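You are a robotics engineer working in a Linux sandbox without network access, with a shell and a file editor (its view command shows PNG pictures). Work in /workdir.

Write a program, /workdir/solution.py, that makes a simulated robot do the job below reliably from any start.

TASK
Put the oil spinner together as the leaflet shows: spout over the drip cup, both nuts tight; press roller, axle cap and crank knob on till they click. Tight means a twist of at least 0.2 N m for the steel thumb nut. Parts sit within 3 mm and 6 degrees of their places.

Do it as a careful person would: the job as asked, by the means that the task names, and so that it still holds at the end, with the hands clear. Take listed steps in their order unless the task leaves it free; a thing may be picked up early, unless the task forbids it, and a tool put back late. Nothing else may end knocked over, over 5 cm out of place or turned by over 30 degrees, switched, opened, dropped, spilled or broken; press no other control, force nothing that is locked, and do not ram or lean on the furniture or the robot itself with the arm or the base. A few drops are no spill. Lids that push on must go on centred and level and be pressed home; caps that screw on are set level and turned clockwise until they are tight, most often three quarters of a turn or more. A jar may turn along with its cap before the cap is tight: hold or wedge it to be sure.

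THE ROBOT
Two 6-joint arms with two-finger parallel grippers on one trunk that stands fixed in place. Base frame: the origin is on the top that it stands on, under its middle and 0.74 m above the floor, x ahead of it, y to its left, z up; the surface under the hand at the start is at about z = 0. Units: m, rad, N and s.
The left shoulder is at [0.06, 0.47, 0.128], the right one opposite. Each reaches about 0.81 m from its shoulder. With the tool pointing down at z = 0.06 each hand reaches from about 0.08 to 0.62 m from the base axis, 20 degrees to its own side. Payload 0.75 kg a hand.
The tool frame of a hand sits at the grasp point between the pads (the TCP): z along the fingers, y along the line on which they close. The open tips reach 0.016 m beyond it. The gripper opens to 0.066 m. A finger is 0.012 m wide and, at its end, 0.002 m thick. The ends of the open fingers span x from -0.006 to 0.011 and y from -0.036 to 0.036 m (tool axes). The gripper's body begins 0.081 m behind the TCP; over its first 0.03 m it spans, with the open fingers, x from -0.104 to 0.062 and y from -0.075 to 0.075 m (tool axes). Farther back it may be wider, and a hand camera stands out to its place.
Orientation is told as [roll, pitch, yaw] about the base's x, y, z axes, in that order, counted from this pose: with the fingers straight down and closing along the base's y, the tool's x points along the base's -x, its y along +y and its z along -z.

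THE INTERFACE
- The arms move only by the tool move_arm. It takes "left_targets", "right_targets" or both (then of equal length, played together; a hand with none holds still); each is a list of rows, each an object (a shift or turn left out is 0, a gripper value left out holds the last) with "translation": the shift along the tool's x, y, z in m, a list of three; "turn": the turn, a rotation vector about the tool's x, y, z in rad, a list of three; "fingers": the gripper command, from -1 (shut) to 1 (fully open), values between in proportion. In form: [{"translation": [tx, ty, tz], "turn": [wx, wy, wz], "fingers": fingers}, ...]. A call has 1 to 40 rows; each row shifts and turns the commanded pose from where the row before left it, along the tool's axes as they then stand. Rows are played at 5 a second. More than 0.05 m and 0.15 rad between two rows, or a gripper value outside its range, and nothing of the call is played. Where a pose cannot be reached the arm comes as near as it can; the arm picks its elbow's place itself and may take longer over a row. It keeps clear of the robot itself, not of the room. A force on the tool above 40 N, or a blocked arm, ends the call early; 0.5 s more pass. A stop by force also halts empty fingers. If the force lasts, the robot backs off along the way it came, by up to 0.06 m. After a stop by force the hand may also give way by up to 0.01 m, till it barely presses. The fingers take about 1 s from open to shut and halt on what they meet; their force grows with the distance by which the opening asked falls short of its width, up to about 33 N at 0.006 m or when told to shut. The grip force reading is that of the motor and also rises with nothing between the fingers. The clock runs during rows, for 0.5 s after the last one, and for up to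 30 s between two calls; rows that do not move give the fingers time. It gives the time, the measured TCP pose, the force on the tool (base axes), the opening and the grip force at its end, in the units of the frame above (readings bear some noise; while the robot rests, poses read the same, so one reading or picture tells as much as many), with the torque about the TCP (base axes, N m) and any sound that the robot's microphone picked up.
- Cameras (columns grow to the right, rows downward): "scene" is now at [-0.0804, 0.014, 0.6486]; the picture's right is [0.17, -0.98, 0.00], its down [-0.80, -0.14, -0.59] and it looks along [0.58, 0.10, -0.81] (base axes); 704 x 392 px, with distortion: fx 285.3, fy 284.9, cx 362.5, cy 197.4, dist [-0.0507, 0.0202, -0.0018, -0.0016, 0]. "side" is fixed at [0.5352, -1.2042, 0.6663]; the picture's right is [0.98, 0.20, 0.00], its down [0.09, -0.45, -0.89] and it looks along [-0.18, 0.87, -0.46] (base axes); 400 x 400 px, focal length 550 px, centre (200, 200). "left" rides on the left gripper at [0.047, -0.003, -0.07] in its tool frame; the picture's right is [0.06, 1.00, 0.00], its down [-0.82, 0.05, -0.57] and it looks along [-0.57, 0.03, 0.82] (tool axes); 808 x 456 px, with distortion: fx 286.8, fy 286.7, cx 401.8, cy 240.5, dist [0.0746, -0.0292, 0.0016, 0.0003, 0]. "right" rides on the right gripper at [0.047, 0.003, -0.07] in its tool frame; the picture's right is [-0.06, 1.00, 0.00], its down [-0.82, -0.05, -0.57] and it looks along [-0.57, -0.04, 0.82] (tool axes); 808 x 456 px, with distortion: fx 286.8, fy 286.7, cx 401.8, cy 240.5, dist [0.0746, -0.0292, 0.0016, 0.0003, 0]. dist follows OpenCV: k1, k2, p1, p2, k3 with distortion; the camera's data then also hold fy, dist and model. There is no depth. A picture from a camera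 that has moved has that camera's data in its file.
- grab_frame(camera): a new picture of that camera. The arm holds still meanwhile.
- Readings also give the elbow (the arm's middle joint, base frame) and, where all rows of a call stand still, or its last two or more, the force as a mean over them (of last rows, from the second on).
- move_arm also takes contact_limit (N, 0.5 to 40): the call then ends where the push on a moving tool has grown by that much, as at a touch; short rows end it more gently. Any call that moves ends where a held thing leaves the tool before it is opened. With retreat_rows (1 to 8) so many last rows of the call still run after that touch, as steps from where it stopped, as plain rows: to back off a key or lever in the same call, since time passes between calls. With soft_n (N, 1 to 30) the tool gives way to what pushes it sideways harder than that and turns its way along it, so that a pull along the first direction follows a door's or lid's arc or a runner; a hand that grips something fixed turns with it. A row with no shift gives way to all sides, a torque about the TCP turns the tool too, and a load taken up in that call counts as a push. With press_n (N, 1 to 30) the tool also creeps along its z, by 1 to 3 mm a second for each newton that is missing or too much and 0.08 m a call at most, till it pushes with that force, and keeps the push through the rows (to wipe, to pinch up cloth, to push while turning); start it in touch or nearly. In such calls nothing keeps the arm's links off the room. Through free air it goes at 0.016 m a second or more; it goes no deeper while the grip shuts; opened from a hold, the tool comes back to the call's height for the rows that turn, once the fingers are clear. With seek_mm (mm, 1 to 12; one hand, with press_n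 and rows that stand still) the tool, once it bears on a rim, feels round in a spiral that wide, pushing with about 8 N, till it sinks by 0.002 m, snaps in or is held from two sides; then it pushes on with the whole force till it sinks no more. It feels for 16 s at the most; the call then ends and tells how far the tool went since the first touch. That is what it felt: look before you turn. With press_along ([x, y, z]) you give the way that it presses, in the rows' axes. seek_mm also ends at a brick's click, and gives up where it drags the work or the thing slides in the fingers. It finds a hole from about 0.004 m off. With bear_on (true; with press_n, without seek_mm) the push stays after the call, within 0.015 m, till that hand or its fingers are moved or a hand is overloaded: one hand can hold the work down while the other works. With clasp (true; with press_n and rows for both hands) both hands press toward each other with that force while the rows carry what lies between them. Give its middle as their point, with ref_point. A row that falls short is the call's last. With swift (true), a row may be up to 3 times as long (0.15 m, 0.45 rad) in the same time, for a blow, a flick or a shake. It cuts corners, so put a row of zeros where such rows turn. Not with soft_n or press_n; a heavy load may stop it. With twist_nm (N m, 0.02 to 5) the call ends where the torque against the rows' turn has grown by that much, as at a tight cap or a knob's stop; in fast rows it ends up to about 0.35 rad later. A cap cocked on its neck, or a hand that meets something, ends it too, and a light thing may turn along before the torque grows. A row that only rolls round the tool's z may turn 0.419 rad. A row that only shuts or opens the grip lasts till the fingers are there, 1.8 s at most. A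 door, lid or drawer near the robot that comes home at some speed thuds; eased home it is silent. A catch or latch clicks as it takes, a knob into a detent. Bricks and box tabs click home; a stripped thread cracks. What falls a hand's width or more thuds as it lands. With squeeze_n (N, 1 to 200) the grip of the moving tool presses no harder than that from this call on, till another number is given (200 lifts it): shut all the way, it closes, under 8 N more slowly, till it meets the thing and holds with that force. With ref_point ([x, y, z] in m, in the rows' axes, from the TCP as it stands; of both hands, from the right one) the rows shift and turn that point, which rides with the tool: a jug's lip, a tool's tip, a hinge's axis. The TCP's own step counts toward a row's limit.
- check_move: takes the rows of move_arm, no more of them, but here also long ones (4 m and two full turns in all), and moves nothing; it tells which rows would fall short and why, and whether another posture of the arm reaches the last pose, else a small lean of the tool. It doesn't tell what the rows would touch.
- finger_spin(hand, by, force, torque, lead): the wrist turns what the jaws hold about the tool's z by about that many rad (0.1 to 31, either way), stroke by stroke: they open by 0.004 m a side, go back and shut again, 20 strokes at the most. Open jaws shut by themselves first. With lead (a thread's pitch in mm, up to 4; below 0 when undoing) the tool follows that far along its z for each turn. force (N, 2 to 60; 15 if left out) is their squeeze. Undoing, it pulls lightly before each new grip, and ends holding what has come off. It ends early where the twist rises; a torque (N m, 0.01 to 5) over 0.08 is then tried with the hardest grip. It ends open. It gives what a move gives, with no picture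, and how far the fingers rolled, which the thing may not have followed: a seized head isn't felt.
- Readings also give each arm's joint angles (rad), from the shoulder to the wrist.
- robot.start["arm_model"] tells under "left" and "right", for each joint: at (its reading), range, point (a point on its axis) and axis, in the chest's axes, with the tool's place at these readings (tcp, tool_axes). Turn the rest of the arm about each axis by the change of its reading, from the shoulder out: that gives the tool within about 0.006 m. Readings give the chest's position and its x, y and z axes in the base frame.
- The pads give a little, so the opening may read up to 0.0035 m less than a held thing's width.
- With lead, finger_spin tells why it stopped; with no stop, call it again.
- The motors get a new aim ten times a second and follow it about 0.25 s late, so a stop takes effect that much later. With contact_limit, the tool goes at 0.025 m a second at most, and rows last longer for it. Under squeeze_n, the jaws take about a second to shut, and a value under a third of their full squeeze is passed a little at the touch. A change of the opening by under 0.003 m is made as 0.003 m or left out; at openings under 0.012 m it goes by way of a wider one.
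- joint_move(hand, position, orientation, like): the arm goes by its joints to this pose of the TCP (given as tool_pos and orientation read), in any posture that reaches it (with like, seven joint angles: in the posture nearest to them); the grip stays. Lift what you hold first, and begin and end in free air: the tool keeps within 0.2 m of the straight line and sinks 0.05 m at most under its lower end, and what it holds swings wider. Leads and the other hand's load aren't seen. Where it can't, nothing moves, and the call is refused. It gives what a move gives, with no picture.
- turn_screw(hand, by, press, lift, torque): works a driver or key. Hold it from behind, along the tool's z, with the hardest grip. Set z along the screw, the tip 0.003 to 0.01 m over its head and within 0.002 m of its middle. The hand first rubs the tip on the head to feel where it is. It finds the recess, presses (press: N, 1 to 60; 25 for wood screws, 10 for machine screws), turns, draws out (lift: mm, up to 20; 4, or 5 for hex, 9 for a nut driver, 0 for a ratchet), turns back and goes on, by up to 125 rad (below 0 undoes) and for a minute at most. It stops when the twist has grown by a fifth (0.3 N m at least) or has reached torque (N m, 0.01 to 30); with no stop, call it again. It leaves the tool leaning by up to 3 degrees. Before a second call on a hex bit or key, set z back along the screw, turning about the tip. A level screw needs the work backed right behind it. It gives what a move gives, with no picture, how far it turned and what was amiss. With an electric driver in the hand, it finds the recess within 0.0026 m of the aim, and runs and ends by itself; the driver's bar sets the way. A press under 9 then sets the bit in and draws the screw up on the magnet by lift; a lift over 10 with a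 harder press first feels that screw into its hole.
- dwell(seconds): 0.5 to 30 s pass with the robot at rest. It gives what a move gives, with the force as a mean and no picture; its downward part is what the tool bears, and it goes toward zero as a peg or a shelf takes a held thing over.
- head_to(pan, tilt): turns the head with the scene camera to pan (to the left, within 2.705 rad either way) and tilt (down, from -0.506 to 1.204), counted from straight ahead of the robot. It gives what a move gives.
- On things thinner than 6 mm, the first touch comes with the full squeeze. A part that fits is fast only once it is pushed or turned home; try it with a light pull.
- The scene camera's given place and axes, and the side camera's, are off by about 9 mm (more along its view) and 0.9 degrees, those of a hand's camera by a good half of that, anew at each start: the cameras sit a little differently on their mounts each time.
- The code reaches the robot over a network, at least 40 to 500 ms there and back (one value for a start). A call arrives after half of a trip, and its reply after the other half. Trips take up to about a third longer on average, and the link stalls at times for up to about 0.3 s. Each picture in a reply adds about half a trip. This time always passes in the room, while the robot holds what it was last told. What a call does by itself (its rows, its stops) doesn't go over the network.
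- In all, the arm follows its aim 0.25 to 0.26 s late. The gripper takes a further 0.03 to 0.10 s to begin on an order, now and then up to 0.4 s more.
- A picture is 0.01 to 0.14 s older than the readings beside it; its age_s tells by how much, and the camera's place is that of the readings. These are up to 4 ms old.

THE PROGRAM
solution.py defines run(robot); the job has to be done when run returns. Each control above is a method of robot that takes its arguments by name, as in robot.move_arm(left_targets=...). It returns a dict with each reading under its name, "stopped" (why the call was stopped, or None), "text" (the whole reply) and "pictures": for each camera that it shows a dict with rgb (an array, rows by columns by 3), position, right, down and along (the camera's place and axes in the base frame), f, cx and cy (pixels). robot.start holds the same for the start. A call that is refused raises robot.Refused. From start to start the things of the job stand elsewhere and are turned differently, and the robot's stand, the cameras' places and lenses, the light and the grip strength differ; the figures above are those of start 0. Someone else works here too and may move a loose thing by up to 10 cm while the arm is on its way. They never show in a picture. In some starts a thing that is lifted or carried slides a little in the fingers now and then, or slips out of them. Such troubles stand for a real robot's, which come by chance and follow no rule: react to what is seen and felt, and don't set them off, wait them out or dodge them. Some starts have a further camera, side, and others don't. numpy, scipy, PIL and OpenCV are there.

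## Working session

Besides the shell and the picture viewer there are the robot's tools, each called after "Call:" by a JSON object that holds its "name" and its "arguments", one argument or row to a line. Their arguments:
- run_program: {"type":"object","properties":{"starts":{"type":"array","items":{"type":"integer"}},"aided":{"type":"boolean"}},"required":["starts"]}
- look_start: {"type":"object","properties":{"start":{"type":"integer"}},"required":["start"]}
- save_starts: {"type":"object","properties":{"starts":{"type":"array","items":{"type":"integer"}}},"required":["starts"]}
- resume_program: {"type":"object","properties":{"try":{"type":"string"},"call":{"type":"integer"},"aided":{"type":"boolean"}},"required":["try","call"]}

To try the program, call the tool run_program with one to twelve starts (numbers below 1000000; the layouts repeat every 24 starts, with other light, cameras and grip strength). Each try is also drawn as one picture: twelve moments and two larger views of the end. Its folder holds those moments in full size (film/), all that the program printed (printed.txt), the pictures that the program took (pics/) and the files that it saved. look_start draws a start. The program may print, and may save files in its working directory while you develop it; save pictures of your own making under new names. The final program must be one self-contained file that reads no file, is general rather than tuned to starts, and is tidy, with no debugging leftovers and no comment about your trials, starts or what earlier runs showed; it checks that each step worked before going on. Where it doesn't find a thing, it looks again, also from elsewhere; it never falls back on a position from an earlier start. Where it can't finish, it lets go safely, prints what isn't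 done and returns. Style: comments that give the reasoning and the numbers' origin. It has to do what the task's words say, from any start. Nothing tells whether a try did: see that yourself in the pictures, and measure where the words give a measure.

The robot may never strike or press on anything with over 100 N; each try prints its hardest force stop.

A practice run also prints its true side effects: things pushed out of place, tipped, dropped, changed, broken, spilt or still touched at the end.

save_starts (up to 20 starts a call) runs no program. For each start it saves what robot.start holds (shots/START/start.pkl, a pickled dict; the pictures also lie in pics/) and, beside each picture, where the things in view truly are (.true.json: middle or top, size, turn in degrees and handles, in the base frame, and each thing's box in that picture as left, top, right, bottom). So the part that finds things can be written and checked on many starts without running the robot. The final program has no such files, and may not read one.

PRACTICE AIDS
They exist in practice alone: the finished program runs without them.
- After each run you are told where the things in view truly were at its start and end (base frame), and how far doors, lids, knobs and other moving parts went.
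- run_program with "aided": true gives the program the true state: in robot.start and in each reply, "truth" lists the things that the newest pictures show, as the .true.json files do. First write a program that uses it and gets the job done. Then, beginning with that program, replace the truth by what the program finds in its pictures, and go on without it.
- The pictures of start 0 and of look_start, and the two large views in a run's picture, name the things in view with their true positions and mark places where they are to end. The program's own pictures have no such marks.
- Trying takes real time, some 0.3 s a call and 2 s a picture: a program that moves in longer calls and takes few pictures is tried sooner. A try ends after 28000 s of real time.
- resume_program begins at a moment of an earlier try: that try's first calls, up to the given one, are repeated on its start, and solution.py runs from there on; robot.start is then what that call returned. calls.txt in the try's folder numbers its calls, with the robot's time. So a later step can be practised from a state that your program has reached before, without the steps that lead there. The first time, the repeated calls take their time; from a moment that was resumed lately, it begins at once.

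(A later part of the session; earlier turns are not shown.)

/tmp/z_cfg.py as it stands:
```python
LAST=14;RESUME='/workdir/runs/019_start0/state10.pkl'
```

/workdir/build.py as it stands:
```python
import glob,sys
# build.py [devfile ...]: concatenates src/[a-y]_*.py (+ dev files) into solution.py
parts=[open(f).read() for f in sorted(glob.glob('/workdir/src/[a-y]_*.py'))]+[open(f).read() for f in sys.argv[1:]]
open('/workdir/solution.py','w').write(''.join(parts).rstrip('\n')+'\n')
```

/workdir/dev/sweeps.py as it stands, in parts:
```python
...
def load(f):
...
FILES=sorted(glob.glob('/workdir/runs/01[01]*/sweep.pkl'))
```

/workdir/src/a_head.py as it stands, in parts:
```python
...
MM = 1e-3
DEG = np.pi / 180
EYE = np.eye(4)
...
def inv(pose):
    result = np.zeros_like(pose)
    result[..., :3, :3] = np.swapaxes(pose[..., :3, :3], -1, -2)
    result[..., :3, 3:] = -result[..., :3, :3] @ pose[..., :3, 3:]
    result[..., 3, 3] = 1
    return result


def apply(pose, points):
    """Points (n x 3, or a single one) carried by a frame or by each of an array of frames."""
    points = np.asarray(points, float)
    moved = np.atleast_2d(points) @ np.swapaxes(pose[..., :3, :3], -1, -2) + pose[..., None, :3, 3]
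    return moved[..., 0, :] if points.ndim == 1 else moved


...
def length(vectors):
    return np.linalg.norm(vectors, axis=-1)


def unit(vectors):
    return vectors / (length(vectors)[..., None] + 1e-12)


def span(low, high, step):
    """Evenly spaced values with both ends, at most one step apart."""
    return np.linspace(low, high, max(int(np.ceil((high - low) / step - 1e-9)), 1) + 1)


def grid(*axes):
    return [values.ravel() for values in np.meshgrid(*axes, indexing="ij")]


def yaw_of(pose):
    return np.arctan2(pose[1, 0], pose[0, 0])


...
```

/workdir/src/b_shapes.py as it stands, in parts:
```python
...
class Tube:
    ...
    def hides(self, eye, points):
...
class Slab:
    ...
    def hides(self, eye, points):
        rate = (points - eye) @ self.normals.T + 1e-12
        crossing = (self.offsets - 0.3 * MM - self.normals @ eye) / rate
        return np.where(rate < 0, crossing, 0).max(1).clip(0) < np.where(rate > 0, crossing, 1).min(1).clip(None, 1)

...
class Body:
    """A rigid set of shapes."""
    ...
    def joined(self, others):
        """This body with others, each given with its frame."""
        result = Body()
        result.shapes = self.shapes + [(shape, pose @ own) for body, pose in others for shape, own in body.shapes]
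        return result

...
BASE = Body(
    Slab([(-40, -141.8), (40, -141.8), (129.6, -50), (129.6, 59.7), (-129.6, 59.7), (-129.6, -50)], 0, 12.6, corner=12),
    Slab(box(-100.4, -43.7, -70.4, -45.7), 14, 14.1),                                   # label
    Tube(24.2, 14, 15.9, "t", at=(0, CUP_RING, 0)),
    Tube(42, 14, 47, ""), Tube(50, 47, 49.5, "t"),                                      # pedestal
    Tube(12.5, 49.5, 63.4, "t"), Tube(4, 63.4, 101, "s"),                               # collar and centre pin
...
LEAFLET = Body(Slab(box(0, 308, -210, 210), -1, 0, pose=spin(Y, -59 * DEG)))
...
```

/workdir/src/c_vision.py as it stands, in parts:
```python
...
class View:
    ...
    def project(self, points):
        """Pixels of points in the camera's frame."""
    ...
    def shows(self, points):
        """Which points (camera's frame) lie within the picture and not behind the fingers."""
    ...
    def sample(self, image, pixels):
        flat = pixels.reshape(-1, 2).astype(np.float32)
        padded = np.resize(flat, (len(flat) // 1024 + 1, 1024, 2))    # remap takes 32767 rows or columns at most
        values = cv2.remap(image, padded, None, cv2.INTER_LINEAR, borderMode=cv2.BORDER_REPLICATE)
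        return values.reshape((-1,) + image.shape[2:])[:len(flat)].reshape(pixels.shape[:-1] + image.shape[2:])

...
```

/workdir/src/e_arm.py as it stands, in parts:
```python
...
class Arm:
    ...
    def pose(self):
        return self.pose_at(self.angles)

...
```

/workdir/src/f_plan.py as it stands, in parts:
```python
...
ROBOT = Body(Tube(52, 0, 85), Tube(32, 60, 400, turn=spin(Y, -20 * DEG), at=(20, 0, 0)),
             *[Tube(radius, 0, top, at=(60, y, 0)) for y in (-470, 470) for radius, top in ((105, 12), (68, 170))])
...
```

```bash
cd /workdir; cat src/h_job.py dev/z_job.py dev/mk.sh dev/z_note.py
```

```text
# ---------------------------------------------------------------- the job

@dataclass(eq=False)
class Step:
    """One part's place. Heights are those of its foot, in mm, in the host's frame (the base's if there is none)."""

    part: Part
    x: float
    y: float
    seat: float          # where it ends
    mouth: float         # where it first needs to be centred
    clear: float         # where it is well above what it goes onto
    host: Part = None
    play: float = 0.45   # mm
    ending: str = "rest"


STEPS = [
    Step(BUSH, 0, 0, 66, 101, 121),
    Step(CUP, 0, CUP_RING, 14, 18, 75, play=1.0),
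    Step(DRUM, 0, 0, 50, 76, 118, play=0.8),
    Step(BASKET, 0, 0, 76, 101, 145),
    Step(LID, 0, 0, 48.5, 96, 115, BASKET, play=0.9),
    Step(SLEEVE, -POST, 0, 108, 168, 188),
    Step(SLEEVE, POST, 0, 108, 168, 188),
    Step(BAR, 0, 0, 148, 172, 191),
    Step(NUT, -POST, 0, 158, 168, 188, ending="screw"),
    Step(NUT, POST, 0, 158, 168, 188, ending="screw"),
    Step(WHEEL, AXLE, 0, 10.5, 41, 58, BAR),
    Step(ROLLER, 0, 0, 11, 24, 43, BAR, ending="click"),
    Step(CAP, AXLE, 0, 33, 41, 59, BAR, ending="click"),
    Step(KNOB, CRANK, 0, 11.8, 25, 45, WHEEL, ending="click")]

HOVER = 3.5 * MM    # over a pin while the part is centred; heights are known to about 1.5 mm


class Job(Bench):
    def host_of(self, step):
        return next((thing for thing in self.fitted if thing.part is step.host), None)

    def seat_of(self, step):
        """The part's frame when fitted, in the base's frame."""
        host = self.host_of(step)
        return (host.pose if host else EYE) @ shift(step.x * MM, step.y * MM, step.seat * MM)

    def assembly(self, without=None):
        return BASE.joined([(thing.part.body, thing.pose) for thing in self.fitted if thing is not without])

    def load_of(self, arm, view):
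        return Body().joined([(arm.held.part.body, view.tool @ arm.held.pose)] if arm.held else [])

    # ------------------------------------------------------------ measuring

    def measure_loose(self, thing, view):
        part = thing.part
        others = Body().joined(self.things(without=thing))
        turns = [0] if part is not BAR and lean_of(thing.pose) < 0.1 else span(-6, 6, 3) * DEG
        x, y, yaw = grid(span(-9, 9, 1) * MM, span(-9, 9, 1) * MM, turns)
        centre = apply(thing.pose, (0, 0, part.height / 2))
        pose = view.best_motion(part.body, thing.pose, about(centre, shift(x, y) @ spin(Z, yaw)), others)
        found = fit([view], part.body, pose, (0.2, 0.2, 5 if len(turns) > 1 or not part.is_round else 0.01, 5, 5, 1), others, reach=4)
        note("loose", part.name, found.support, found.count, step_of(inv(thing.pose) @ found.pose) / np.repeat([DEG, MM], 3))
        show(view, [(part.body, found.pose)])
        if found.support < 0.35:
            raise Mishap(f"the {part.name} is not where it was")
        thing.pose = found.pose

    def measure_grip(self, arm, view):
        held = arm.held
        pad = view.tool @ shift(*pad_of(held.part))
        loose = fit([view], held.part.body, view.tool @ held.pose, (3, 6, 3, 3, 1, 3), reach=9, pivot=pad, expected=view.tool @ held.taken)
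        found = fit([view], held.part.body, view.tool @ held.pose, (0.2, 0.3, 0.5, 1.5, 0.7, 0.7), reach=9, pivot=pad, expected=view.tool @ held.taken)
        note("grip", held.part.name, found.support, found.count,
             step_of(inv(pad) @ found.pose @ inv(view.tool @ held.taken) @ pad) / np.repeat([DEG, MM], 3), "loose", loose.support,
             step_of(inv(pad) @ loose.pose @ inv(view.tool @ held.taken) @ pad) / np.repeat([DEG, MM], 3))
        if found.support > 0.4:
            held.pose = inv(view.tool) @ found.pose

    def measure_base(self, arm, view, expected):
        found = fit([view], self.assembly(), expected, (0.4, 0.4, 1, 3, 3, 1.5), self.load_of(arm, view), reach=9)
        note("base", found.support, found.count, step_of(inv(expected) @ found.pose) / np.repeat([DEG, MM], 3))
        return found.pose if found.support > 0.3 else expected

    # ------------------------------------------------------------ taking and putting down

    def take(self, thing, move):
        arm, part = move.arm, thing.part
        lift = shift(z=lift_for(part))
        self.travel(arm, arm.solve(lift @ thing.pose @ move.grasp)[0], open_for(part))
        self.measure_loose(thing, arm.look())
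        arm.glide(thing.pose @ move.grasp)
        note("at grasp", step_of(inv(thing.pose @ move.grasp) @ arm.pose) / np.repeat([DEG, MM], 3))
        arm.settle(thing.pose @ move.grasp, pad_of(part), 1.5 * MM)
        arm.grip(0, squeeze_n=part.squeeze)
        note("gripped", part.name, arm.opening / MM, arm.reading("finger_force"))
        if not -5 * MM < arm.opening - part.width * MM < 2.5 * MM:
            raise Mishap(f"the fingers did not shut on the {part.name}")
        grip = inv(arm.pose) @ thing.pose
        between = apply(grip @ move.grasp, pad_of(part))
        self.loose.remove(thing)
        arm.held, arm.moves = Thing(part, shift(y=-between[Y]) @ grip), 0
        arm.held.taken = arm.held.pose
        view = arm.look()
        self.measure_grip(arm, view)
        show(view, [(part.body, view.tool @ arm.held.pose)])
        arm.glide(lift @ arm.pose)

    def let_go(self, arm, rise):
        arm.grip(open_for(arm.held.part))
        arm.held, arm.moves = None, 0
        arm.glide(shift(z=rise) @ arm.pose)

    def set_down(self, arm, pose):
        part = arm.held.part
        lift = lift_for(part)
        if part.is_round and lean_of(pose) < 0.1:
            pose = Router(self.arms, self.room(), part).best_heading(arm, pose, arm.held.pose, lift)
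        self.travel(arm, arm.solve(shift(z=lift) @ pose @ inv(arm.held.pose))[0])
        self.measure_grip(arm, arm.look())
        arm.glide(shift(z=4 * MM) @ pose @ inv(arm.held.pose))
        arm.glide(shift(z=-1.5 * MM) @ pose @ inv(arm.held.pose), 0.2, free=False)
        thing = Thing(part, pose)
        self.let_go(arm, lift)
        self.loose.append(thing)
        self.measure_loose(thing, arm.look())
        return thing

    # ------------------------------------------------------------ fitting

    def mount(self, arm, step):
        held, part = arm.held, step.part
        depth, lift = (step.mouth - step.seat) * MM, (step.clear - step.seat) * MM
        base, seat = self.base, self.seat_of(step)
        if part.is_round:
            seat = inv(base) @ Router(self.arms, self.room(), part).best_heading(arm, base @ seat, held.pose, lift)

        def tool_at(height):
            return base @ seat @ shift(z=height) @ inv(held.pose)

        def height():
            return (inv(base @ seat) @ arm.pose @ held.pose)[Z, 3]

        def measure():
            view = arm.look()
            self.measure_grip(arm, view)
            found = self.measure_base(arm, view, base)
            show(view, [(part.body, view.tool @ held.pose), (self.assembly(), found)])
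            note("   off", step_of(inv(found @ seat) @ view.tool @ held.pose) / np.repeat([DEG, MM], 3))
            return found

        self.travel(arm, arm.solve(tool_at(lift))[0])
        base = measure()
        arm.glide(tool_at(depth + HOVER), 0.3)
        base = measure()
        miss = arm.settle(tool_at(depth + HOVER), held.pose[:3, 3], 0.7 * MM, (2 if part.is_round else 0.3) * DEG)
        note("settled", miss / MM, (height() - depth) / MM)
        down = -(base @ seat)[:3, Z] @ arm.pose[:3, :3]
        for goal in (max(depth - 8 * MM, 0), 0)[:1 if step.ending == 'click' else 2]:
            arm.glide(tool_at(goal), 0.15, free=False)
            note("down", goal / MM, step_of(inv(base @ seat) @ arm.pose @ held.pose) / np.repeat([DEG, MM], 3), arm.reading("contact_force"))
            base = measure()
            if height() > goal + 4 * MM:
                note("BLOCKED")
                break
        if step.ending == "screw":
            reply = self.link.call("finger_spin", hand=arm.side, by=31, force=15, torque=0.3, lead=1.25)
            pass
            note("height", height() / MM)
        if step.ending == "click":
            for force in (10, 20, 30):
                reply = arm.send([], rest=6, press_n=force, press_along=down.tolist())
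                note("pressed", force, step_of(inv(base @ seat) @ arm.pose @ held.pose) / np.repeat([DEG, MM], 3), arm.reading("contact_force"), [k for k in reply if not k.startswith(("left", "right"))])
                arm.aim = arm.read_pose
                base = measure()
                if "click" in reply["text"]:
                    break
        self.fitted.append(Thing(part, seat))
        arm.grip(open_for(part))
        arm.held, arm.moves = None, 0
        up = -down * lift
        arm.send([arm.aim @ shift(*up * k / 6) for k in range(1, 7)])
        arm.take_aim()
        view = arm.look()
        base = self.measure_base(arm, view, base)
        show(view, [(self.assembly(), base)])

    def do(self, step):
        part = step.part
        goal = self.base @ self.seat_of(step)
        thing = min((t for t in self.loose if t.part is part), key=lambda t: length(t.pose[:2, 3] - goal[:2, 3]))
        while True:
            move = Router(self.arms, self.room(thing), part).first_move(thing.pose, goal, (step.clear - step.seat) * MM)
            if move is None:
                raise Mishap(f"no grip takes the {part.name} to its place")
            note("move", part.name, move.arm.side, move.final, np.arctan2(-(thing.pose @ move.grasp)[Z, X], -(thing.pose @ move.grasp)[Z, Z]) / DEG)
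            self.take(thing, move)
            if move.final:
                return self.mount(move.arm, step)
            thing = self.set_down(move.arm, move.target)


import os,base64
WATCH=[None];SHOWN=[0];CALLS=[0]
def show(view,items,scale=1.5):
    im=cv2.resize(view.rgb.clip(0,255).astype(np.uint8)[...,::-1],None,fx=scale,fy=scale,interpolation=cv2.INTER_CUBIC)
    for k,(body,pose) in enumerate(items):
        others=Body().joined([it for j,it in enumerate(items) if j!=k])
        for p in view.outline(body,pose,others)[1]:
            u,v=np.round((p+0.5)*scale-0.5).astype(int);im[v,u]=[(0,0,255),(255,255,0),(255,0,255)][k%3]
    cv2.imwrite(f'v{CALLS[0]:04d}_{SHOWN[0]:03d}.jpg',im,[1,93]);note(f'      [v{CALLS[0]:04d}_{SHOWN[0]:03d}]');SHOWN[0]+=1
class Spy:
    def __init__(s,robot): s.r=robot;s.start=robot.start;s.Refused=robot.Refused;s.truth={}
    def __getattr__(s,name):
        f=getattr(s.r,name)
        def g(**k):
            r=f(**k);CALLS[0]+=1
            s.last=r
            extra=[l for l in r['text'].split('\n') if l and 'joints allow' not in l and not l.startswith(('time_s','left_','right_','chest','head '))]
            if extra and name!='grab_frame': note('   >>',CALLS[0],name,' | '.join(extra)[:400])
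            if name=='grab_frame' and WATCH[0]:
                for t in r.get('truth',[]):
                    if t['name']=='spinner base': s.base=t
                for t in r.get('truth',[]):
                    if NAMES.get(t['name']) is WATCH[0] and t['centre'][2]>0.04*(WATCH[0] is not CUP) and hasattr(s,'base'):
                        B=shift(*s.base['centre'][:2])@spin(Z,s.base['yaw']*DEG)@shift(y=0.041)
                        if length(apply(inv(B),t['centre'])[:2])<0.14: note('      T',apply(inv(B),t['centre'])/MM,'tilt',t['tilt'],'yaw',t['yaw']-s.base['yaw'],t['foot_top_z'],'B',s.base['centre'][:2],s.base['yaw'])
            return r
        return g
PARTS={p.name:p for p in NAMES.values()}
def save(b,k):
    th=lambda t:t and (t.part.name,t.pose,t.merit,t.oriented)
    st=dict(k=k,calls=CALLS[0],base=b.base,leaflet=b.leaflet,loose=[th(t) for t in b.loose],fitted=[th(t) for t in b.fitted],scene_error=b.scene_error,
            start={n:v for n,v in b.link.robot.start.items()},
            arms=[dict(errors=a.errors,aim=a.aim,bias=a.bias,moves=a.moves,held=th(a.held)) for a in b.arms])
    pickle.dump(st,open(f'state{k:02d}.pkl','wb'));note('==== step',k,'call',CALLS[0],'time',b.link.reply['time_s'])
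def restore(robot,st):
    now=robot.start;robot.start=st['start'];b=Job(robot)
    b.link.reply=robot.dwell(seconds=0.5);CALLS[0]=st['calls']+1
    th=lambda t:t and Thing(PARTS[t[0]],*t[1:])
    b.base,b.leaflet,b.loose,b.fitted,b.scene_error=st['base'],st['leaflet'],[th(t) for t in st['loose']],[th(t) for t in st['fitted']],st['scene_error']
    for a,d in zip(b.arms,st['arms']):
        a.set_errors(d['errors']);a.aim,a.bias,a.moves,a.held=d['aim'],d['bias'],d['moves'],th(d['held'])
    return b
def aided_start(robot):
    b=Job(robot);seen={}
    def add(ts):
        for t in ts: seen[(t['name'],tuple(np.round(t['centre'],2)))]=t
    add(robot.start['truth'])
    for arm in b.arms: arm.take_aim()
    for arm in b.arms: arm.drive(arm.swept([arm.angles,b.home(arm)]))
    b.link.call('head_to',pan=0.0,tilt=0.95)
    add(robot.grab_frame(camera='scene').get('truth',[]))
    base,b.leaflet,things=layout(list(seen.values()));b.base=base
    b.calibrate()
    G=b.base@inv(base);note('base err',step_of(inv(base)@b.base)/np.repeat([DEG,MM],3))
    for t in things: t.pose=G@t.pose
    b.loose=things;b.leaflet=G@b.leaflet
    return b
def run(robot):
    robot=Spy(robot)
    if RESUME:
        st=pickle.load(open(RESUME,'rb'));b=restore(robot,st);first=st['k']
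    else: b=aided_start(robot);first=0
    try:
        for k in range(first,LAST):
            save(b,k);WATCH[0]=STEPS[k].part
            try: b.do(STEPS[k])
            except Mishap as e:
                note('MISHAP',e)
                if any(a.held for a in b.arms): raise
                for a in b.arms:
                    a.grip(0.05);a.glide(shift(z=0.03)@a.pose);b.follow_way(a,b.home(a))
                ts=robot.grab_frame(camera='scene')['truth'];base,_,things=layout(ts);G=b.base@inv(base)
                for t in b.loose:
                    c=[u for u in things if u.part is t.part]
                    if c: t.pose=G@min(c,key=lambda u:length(u.pose[:2,3]-t.pose[:2,3])).pose
                b.do(STEPS[k])
        save(b,LAST)
    except Exception:
        note(traceback.format_exc());print(traceback.format_exc()[-300:])
#!/bin/bash
# mk.sh LAST [statefile]
cd /workdir; echo "LAST=$1;RESUME='$2'" > /tmp/z_cfg.py; python build.py dev/z_note.py /tmp/z_cfg.py dev/z_job.py && python -c "import solution"
import pickle,time,traceback
np.set_printoptions(precision=2,suppress=True,linewidth=200)
LOGF=[]
def note(*a):
    if not LOGF: LOGF.append(open('log.txt','w'))
    print(*[f'{x:.2f}' if isinstance(x,(float,np.floating)) else x for x in a],flush=True,file=LOGF[0])
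NAMES={'drip cup':CUP,'bearing bush':BUSH,'spinner drum':DRUM,'spinner basket':BASKET,'spinner lid':LID,'spacer sleeve':SLEEVE,'bridge bar':BAR,'hand wheel':WHEEL,'steel thumb nut':NUT,'drive roller':ROLLER,'axle cap':CAP,'crank knob':KNOB}
def layout(ts):
    things=[];base=leaf=None
    for t in ts:
        P=shift(*t['centre'][:2])@spin(Z,t['yaw']*DEG)
        if t['name']=='spinner base': base=P@shift(y=0.041)
        elif 'leaflet' in t['name']: leaf=P@spin(Z,90*DEG)@shift(-0.0965)
        elif t['name'] in NAMES:
            p=NAMES[t['name']]
            if p is DRUM: P=P@shift(y=0.013)
            things.append(Thing(p,P@p.resting(LYING if p is KNOB else UPRIGHT)))
    return base,leaf,things
```

```bash
cd /workdir; cat dev/z_sweep.py dev/sweeps.py dev/z_nut.py dev/pv.py dev/mont.py dev/plantest.py; ls runs; ls runs/012 | head; ls shots/0 shots/0/pics
```

```text
DR=[]
def run(robot):
    b=Bench(robot);pics=[];seen={}
    grab=robot.grab_frame
    for t in robot.start['truth']: seen[(t['name'],tuple(np.round(t['centre'],2)))]=t
    def picture(camera):
        r=grab(camera=camera);pics.append((camera,r['pictures'][camera]))
        for t in r.get('truth',[]): seen[(t['name'],tuple(np.round(t['centre'],2)))]=t
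        return pics[-1][1]
    b.link.picture=picture
    for arm in b.arms:
        arm.take_aim()
    for arm in b.arms:
        arm.drive(arm.swept([arm.angles,b.home(arm)]));note('home',(b.home(arm)-arm.angles)/DEG)
    b.link.call('head_to',pan=0.0,tilt=0.95)
    scene=View(b.link.picture('scene'))
    base,b.leaflet,_=layout(list(seen.values()))
    b.base=shift(0.015,-0.012)@base@spin(Z,0.03)
    drive=Arm.drive
    def logged(s,path,**k):
        q0=s.angles;r=drive(s,path,**k);P=np.atleast_2d(path);q1=s.angles
        DR.append(dict(side=s.side,q0=q0,path=P,q1=q1,aim=angles_for(inv(s.shoulder)@s.aim)[0]))
        if len(DR)%3==0: s.link.call('dwell',seconds=1.5);DR[-1]['q2']=s.angles
        if 'short' in r['text']: note(r['text'])
        return r
    Arm.drive=logged
    t0=time.time();views=b.calibrate();note('time',time.time()-t0,b.link.reply['time_s'])
    note('base err',step_of(inv(base)@b.base)/np.repeat([DEG,MM],3))
    for arm in b.arms: note(arm.side,arm.errors/np.repeat([DEG,MM,DEG,DEG,DEG,MM],3))
    for arm,sg in zip(b.arms[::-1],(-1,1)):
        for x,y in ((0.5,0.05),(0.52,0.33),(0.32,0.3),(0.1,0.2)):
            v=b.look_at(arm,np.array([x,sg*y,0.]))
            if v: views.append(v)
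    out=[dict(pic=pics[0][1],pose=None,mount=None,opening=None)]+[dict(pic=p,pose=v.pose,mount=v.mount,opening=v.opening) for (c,p),v in zip(pics[5:],views)]
    pickle.dump(dict(drives=DR,views=out,base=b.base,truth=list(seen.values()),errors=[a.errors for a in b.arms]),open('sweep.pkl','wb'))
import sys,pickle,glob
sys.path.insert(0,'/workdir')
from solution import *
def load(f):
    d=pickle.load(open(f,'rb'));base,leaf,things=layout(d['truth']);G=d['base']@inv(base)
    views=[]
    for e in d['views']:
        v=View(e['pic'],e['opening']);v.raw=e['pic']['rgb']
        if e['pose'] is not None: v.pose,v.mount=e['pose'],e['mount']
        views.append(v)
    for t in things: t.pose=G@t.pose
    return d,views,G@leaf,things
FILES=sorted(glob.glob('/workdir/runs/01[01]*/sweep.pkl'))
def run(robot):
    robot=Spy(robot);b=restore(robot,pickle.load(open(RESUME,'rb')));WATCH[0]=NUT
    for arm,nut in zip(b.arms,b.fitted[-2:]):
        z=0.165
        def hand(z,j6,base):
            P=base@shift(*nut.pose[:2,3],z+0.0045)@DOWNWARD@shift(z=-0.0155)
            q=arm.solve(P)[0];return P@spin(Z,j6-q[5])
        nut.pose[2,3]=z
        b.travel(arm,arm.solve(hand(z+0.04,-2.5,b.base))[0],0.04)
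        view=arm.look();base=b.measure_base(arm,view,b.base)
        for k in range(10):
            arm.glide(hand(z,-2.5,base),0.3) if k==0 else None
            miss=arm.settle(hand(z,-2.5,base),np.array([0,0,0.01]),0.6*MM)
            arm.grip(0)
            q=arm.angles;note('stroke',k,'miss',miss/MM,'w',arm.opening/MM,arm.reading('wrist_torque'),arm.reading('contact_force'),'z',arm.pose[2,3]/MM)
            path=np.linspace(q,np.r_[q[:5],2.5],37)[1:]
            r=arm.drive(path,free=False,twist_nm=0.3)
            turned=arm.angles[5]-q[5];z-=turned/6.283*0.00125
            note('  turned',turned,arm.reading('wrist_torque'),arm.reading('contact_force'),(arm.angles-q)/DEG)
            if r['stopped']:
                robot.dwell(seconds=1);note(robot.last['text'].split('\n')[1:14:1])
            arm.grip(0.04);view=arm.look();show(view,[(b.assembly(),base)])
            if r['stopped']: break
            q=arm.angles;arm.drive(np.linspace(q,np.r_[q[:5],-2.5],37)[1:])
        arm.send([shift(z=0.04)@arm.aim]);arm.take_aim();nut.pose[2,3]=0.158
    save(b,10)
import sys,pickle,glob,json
sys.path.insert(0,'/workdir')
from solution import *
def pic(f):
    p=json.load(open(f[:-4]+'.json'));p['rgb']=cv2.imread(f)[...,::-1].copy();return p
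def arms_of(state):
    st=pickle.load(open(state,'rb'))
    class R: start=st['start']
    arms={s:Arm(Link(R),s) for s in('left','right')}
    for a,d in zip(arms.values(),st['arms']): a.set_errors(d['errors'])
    return st,arms
def hview(f,arms,opening=0.066):
    a=arms['left' if 'left' in f else 'right'];p=pic(f);v=View(p,opening);v.raw=p['rgb']
    v.angles=angles_for(inv(a.shoulder)@v.read@inv(a.read_mount))[0];a.place_view(v);return v
def draw(v,items,scale=3,box=None,gain=1):
    im=cv2.resize(np.clip(v.raw[...,::-1]*float(gain),0,255).astype(np.uint8),None,fx=scale,fy=scale,interpolation=cv2.INTER_CUBIC)
    for k,(body,pose) in enumerate(items):
        others=Body().joined([it for j,it in enumerate(items) if j!=k])
        for p in v.outline(body,pose,others)[1]:
            u,w=np.round((p+0.5)*scale-0.5).astype(int);im[w,u]=[(0,0,255),(255,255,0),(255,0,255)][k%3]
    return im if box is None else im[box[1]*scale:box[3]*scale,box[0]*scale:box[2]*scale]
import sys,cv2,numpy as np
# mont.py out cols scale x0 y0 x1 y1 files...
a=sys.argv; cols=int(a[2]); s=float(a[3]); x0,y0,x1,y1=map(int,a[4:8])
ims=[]
for f in a[8:]:
    im=cv2.imread(f)[y0:y1,x0:x1]
    im=cv2.resize(im,None,fx=s,fy=s,interpolation=cv2.INTER_CUBIC if s>1 else cv2.INTER_AREA)
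    cv2.putText(im,f.split('/')[-1][:-4],(3,14),0,0.45,(0,255,255),1); ims.append(im)
while len(ims)%cols: ims.append(ims[0]*0)
cv2.imwrite(a[1],np.vstack([np.hstack(ims[i:i+cols]) for i in range(0,len(ims),cols)]))
import sys,time,pickle,json,glob
sys.path.insert(0,'/workdir')
from solution import *
NAMES={'drip cup':CUP,'bearing bush':BUSH,'spinner drum':DRUM,'spinner basket':BASKET,'spinner lid':LID,'spacer sleeve':SLEEVE,'bridge bar':BAR,'hand wheel':WHEEL,'steel thumb nut':NUT,'drive roller':ROLLER,'axle cap':CAP,'crank knob':KNOB}
def truths(s):
    seen={}
    for f in sorted(glob.glob(f'/workdir/shots/{s}/pics/*.true.json')):
        d=json.load(open(f));ts=d if isinstance(d,list) else d.get('things',d)
        for t in ts: seen[(t['name'],tuple(t['centre']))]=t
    return list(seen.values())
def layout(ts):
    things=[]
    for t in ts:
        P=shift(*t['centre'][:2])@spin(Z,t['yaw']*DEG)
        if t['name']=='spinner base': base=P@shift(y=0.041)
        elif 'leaflet' in t['name']: leaf=P@spin(Z,90*DEG)@shift(-0.0965)
        else:
            p=NAMES[t['name']]
            if p is DRUM: P=P@shift(y=0.013)
            things.append([p,P@p.resting(LYING if p is KNOB else UPRIGHT)])
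    return base,leaf,things
class R:
    def __init__(s,k): s.start=pickle.load(open(f'/workdir/shots/{k}/start.pkl','rb'))
SEQ=[(BUSH,0,0,63.4,121),(CUP,0,CUP_RING,13,75),(DRUM,0,0,49.5,118),(BASKET,0,0,73.4,145),(LID,0,0,122.5,188),(SLEEVE,POST,0,107.2,188),(SLEEVE,-POST,0,107.2,188),(BAR,0,0,147.2,188),(NUT,POST,0,157.2,188),(NUT,-POST,0,157.2,188),(WHEEL,AXLE,0,157.2,205),(ROLLER,0,0,158,190),(CAP,AXLE,0,180,206),(KNOB,AXLE+CRANK,0,169,200)]
if __name__=='__main__':
  for s in map(int,sys.argv[1:]):
    link=Link(R(s));arms=[Arm(link,h) for h in('left','right')];base,leaf,things=layout(truths(s));fitted=[];out=[];t0=time.time()
    for part,x,y,z,clear in SEQ:
        goal=base@shift(x*MM,y*MM,z*MM)
        th=min([t for t in things if t[0] is part],key=lambda t:length(t[1][:2,3]-goal[:2,3]));things=[t for t in things if t is not th]
        room=Room([ROBOT.surface(0.012),apply(leaf,LEAFLET.surface(0.015)),apply(base,BASE.cloud)]+[apply(T,p.body.cloud) for p,T in things+fitted],apply(leaf,[LEAFLET_DEPTH,0,0])[0])
        pose=th[1];txt=part.name.split()[-1]+':'
        for k in range(4):
            m=Router(arms,room,part).first_move(pose,goal,(clear-z)*MM,15 if part is NUT else 1.5)
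            if m is None: txt+=' NONE';break
            a=pose@m.grasp;b=m.target@m.grasp;tl=lambda T:np.arctan2(-T[2,0],-T[2,2])/DEG
            txt+=f" {m.arm.side[0]}{tl(a):.0f}"+('' if m.final else f"({m.target[0,3]:.2f},{m.target[1,3]:.2f})")
            pose=m.target
            if m.final: break
        out.append(txt);fitted.append([part,goal])
    print(s,f'{time.time()-t0:.0f}s',' | '.join(out),flush=True)
002_start0
003_start1
004_start0
005_start0
005_start4
005_start5
006_start0
007_start4
008_start4
009_start0
010_start0
011_start10
011_start11
011_start3
011_start4
011_start6
011_start7
011_start9
012_start0
013_start0
014_start0
015_start0
016_start0
017_start0
018_start0
019_start0
020_start0
shots/0:
pics
start.pkl

shots/0/pics:
000_left.json
000_left.png
000_left.true.json
000_right.json
000_right.png
000_right.true.json
000_scene.json
000_scene.png
000_scene.true.json
000_side.json
000_side.png
000_side.true.jsonls: cannot access 'runs/012': No such file or directory
```

View /workdir/start0/pics/000_scene.png

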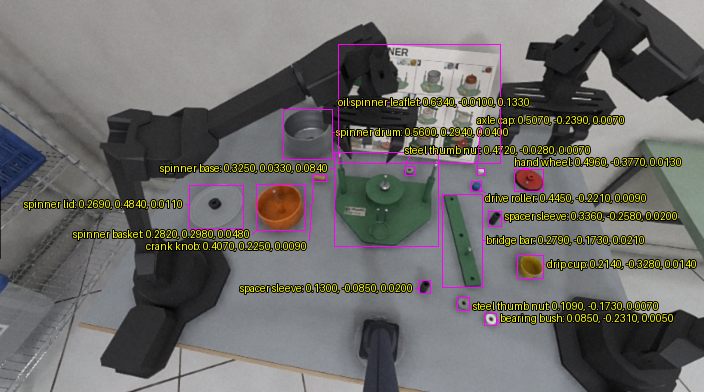

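```bash
cd /workdir; python build.py dev/z_note.py; cat > /tmp/t1.py <<'E'
import sys;sys.path.insert(0,'/workdir/dev')
from sweeps import *
ims=[]
for f in FILES:
    d,views,leaf,things=load(f)
    print(f,len(views),d['base'][:2,3],yaw_of(d['base'])/DEG,leaf[:2,3],yaw_of(leaf)/DEG)
    ims.append(views[0].raw[...,::-1])
cv2.imwrite('/tmp/m.png',np.vstack([np.hstack(ims[i:i+2]) for i in range(0,8,2)]))
E
python /tmp/t1.py
```

```text
/workdir/runs/010_start0/sweep.pkl 25 [0.37 0.03] -88.33883237536627 [ 0.54 -0.01] -0.3388323753662687
/workdir/runs/011_start10/sweep.pkl 25 [0.38 0.02] 1.7051063065978882 [ 0.53 -0.01] -0.2948936934021116
/workdir/runs/011_start11/sweep.pkl 25 [0.33 0.05] -90.01203081916077 [ 0.49 -0.01] -0.01203081916077477
/workdir/runs/011_start3/sweep.pkl 25 [ 0.38 -0.04] -88.98273751417594 [ 0.54 -0.1 ] 1.0172624858240669
/workdir/runs/011_start4/sweep.pkl 25 [0.28 0.05] -89.94537710669866 [ 0.44 -0.01] 0.0546228933013413
/workdir/runs/011_start6/sweep.pkl 25 [0.38 0.03] -87.90874922346615 [ 0.54 -0.01] 0.09125077653385116
/workdir/runs/011_start7/sweep.pkl 25 [0.25 0.03] 89.96788220092671 [ 0.54 -0.01] -0.032117799073293936
/workdir/runs/011_start9/sweep.pkl 25 [0.44 0.07] -82.1794576910811 [ 0.53 -0.01] -0.17945769108110235
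```

View /tmp/m.png

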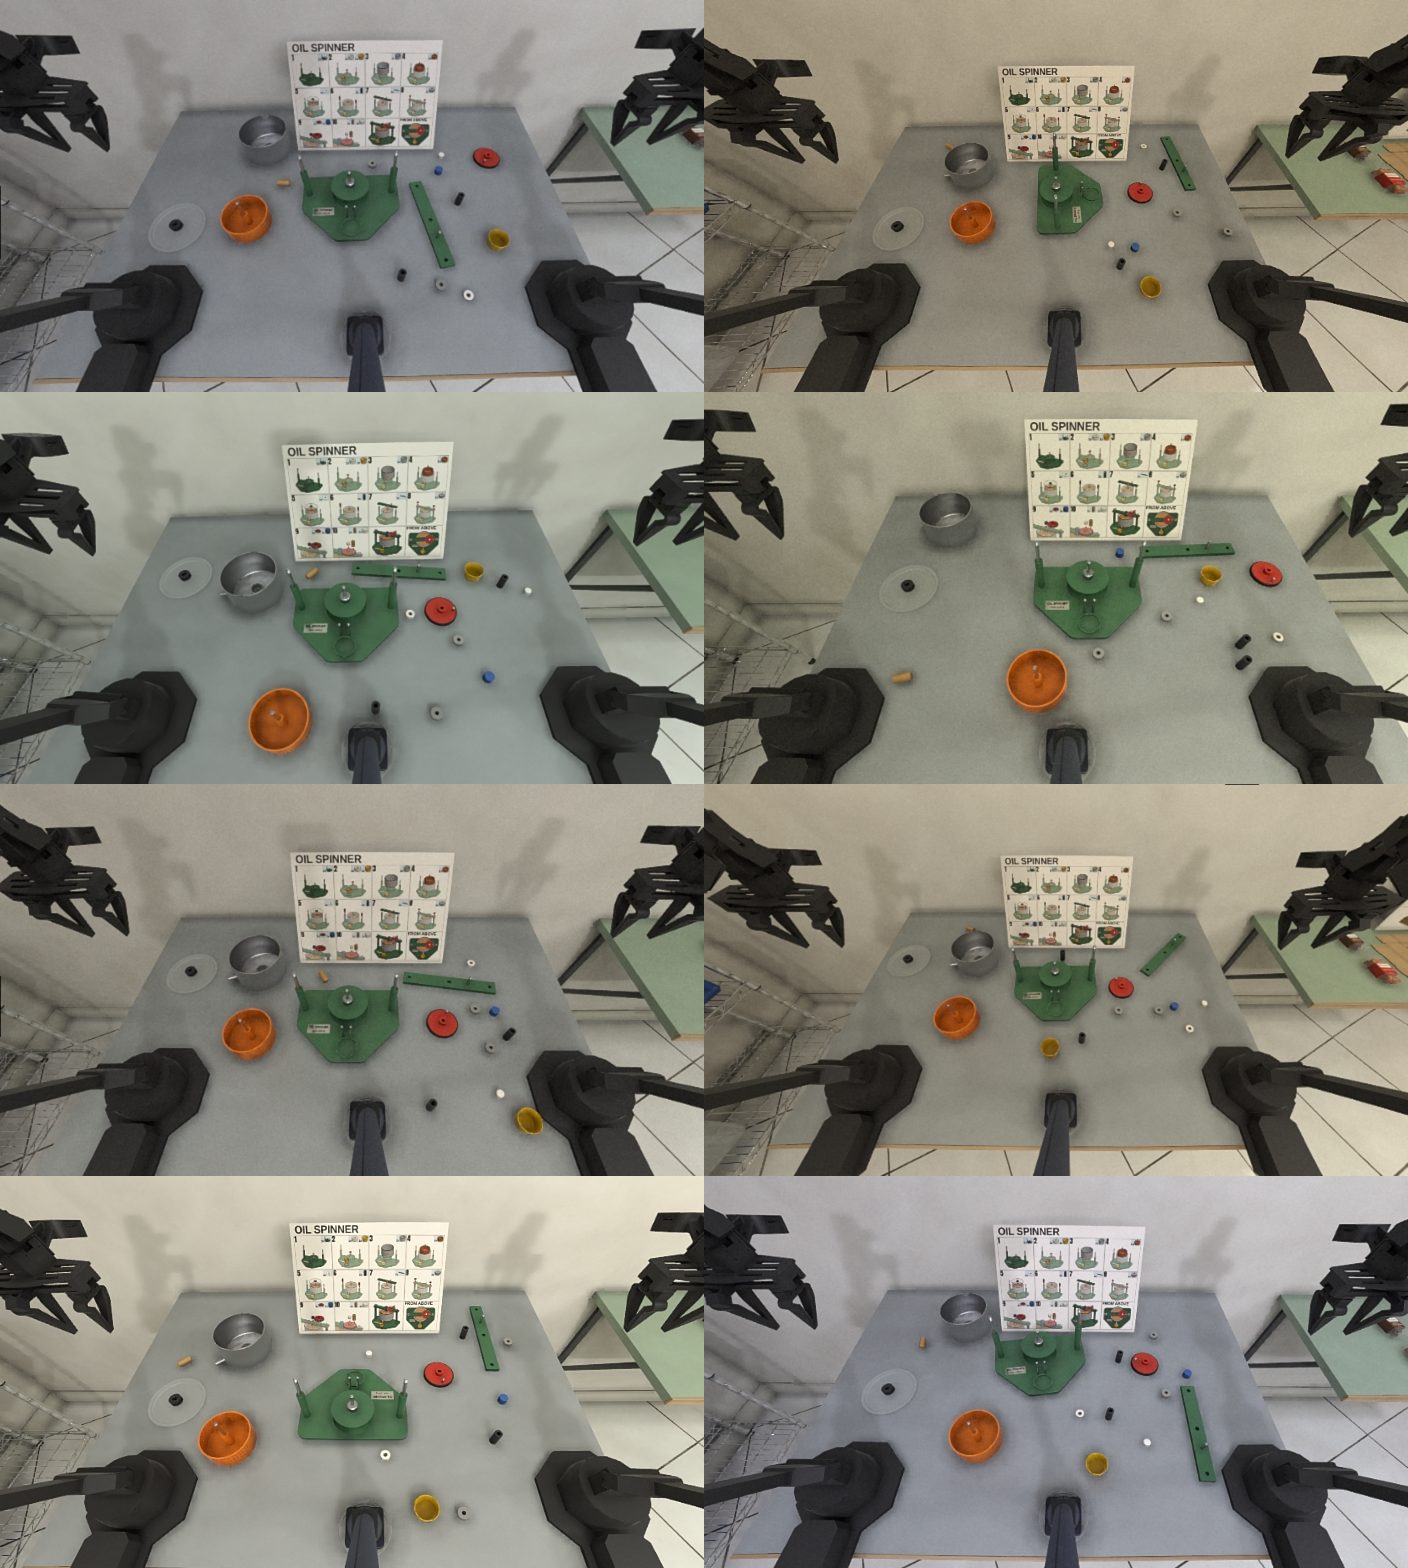

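```bash
cd /workdir; cat > /tmp/t2.py <<'E'
import sys;sys.path.insert(0,'/workdir/dev')
from sweeps import *
CELL=2*MM
xs,ys=np.arange(0.0,0.68,CELL),np.arange(-0.56,0.62,CELL)
gx,gy=np.meshgrid(xs,ys,indexing='ij')
def tint(v):
    l=np.log(v.rgb+4)
    t=np.stack([l.mean(2),l[...,0]-l[...,1],l[...,2]-l[...,1]],-1)
    x,y=grid(span(0.08,0.5,0.01),span(-0.36,0.36,0.01))
    p=apply(inv(v.pose),np.c_[x,y,0*x]);s=v.shows(p)
    return t-np.median(v.sample(t,v.project(p[s])),0)
def ortho(views,z,hid):
    P=np.stack([gx,gy,gx*0+z],-1)[::4,::4];S=[];W=[]
    for v in views:
        p=apply(inv(v.pose),P.reshape(-1,3));w=v.shows(p)*(unit(v.pose[:3,3]-P.reshape(-1,3))[:,2]/length(p))**3
        w=w*~hid.hides(v.pose[:3,3],P.reshape(-1,3))
        px=v.project(p).reshape(P.shape[:2]+(2,)).astype(np.float32)
        full=np.stack(np.meshgrid(np.arange(gx.shape[1])/4,np.arange(gx.shape[0])/4),-1).astype(np.float32)
        px=cv2.remap(px,full,None,cv2.INTER_LINEAR,borderMode=cv2.BORDER_REPLICATE)
        w=cv2.erode(w.reshape(P.shape[:2]).astype(np.float32),np.ones((3,3)))
        W.append(cv2.remap(w,full,None,cv2.INTER_LINEAR,borderMode=cv2.BORDER_REPLICATE));S.append(cv2.remap(v.t,px,None,cv2.INTER_LINEAR))
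    W=np.array(W);S=np.array(S)
    return (S*W[...,None]).sum(0)/(W.sum(0)[...,None]+1e-6),W.sum(0)
def rgb(t):
    g=t[...,0]-(t[...,1]+t[...,2])/3
    return np.clip(130*np.exp(np.stack([g+t[...,2],g,g+t[...,1]],-1)),0,255).astype(np.uint8)[::-1,::-1]
ims=[]
for f in FILES[:int(sys.argv[1])]:
    d,views,leaf,things=load(f)
    for v in views[1:]: v.t=tint(v).astype(np.float32)
    hid=Body().joined([(BASE,d['base']),(LEAFLET,leaf),(ROBOT,EYE)])
    t0=time.time()
    ims.append(np.hstack([rgb(ortho(views[1:],z,hid)[0]) for z in (0.01,0.08)]));print(time.time()-t0)
cv2.imwrite('/tmp/m.png',np.vstack(ims))
E
python /tmp/t2.py 4
```

```text
10.815984010696411
7.065927028656006
7.027788400650024
7.066501617431641
```

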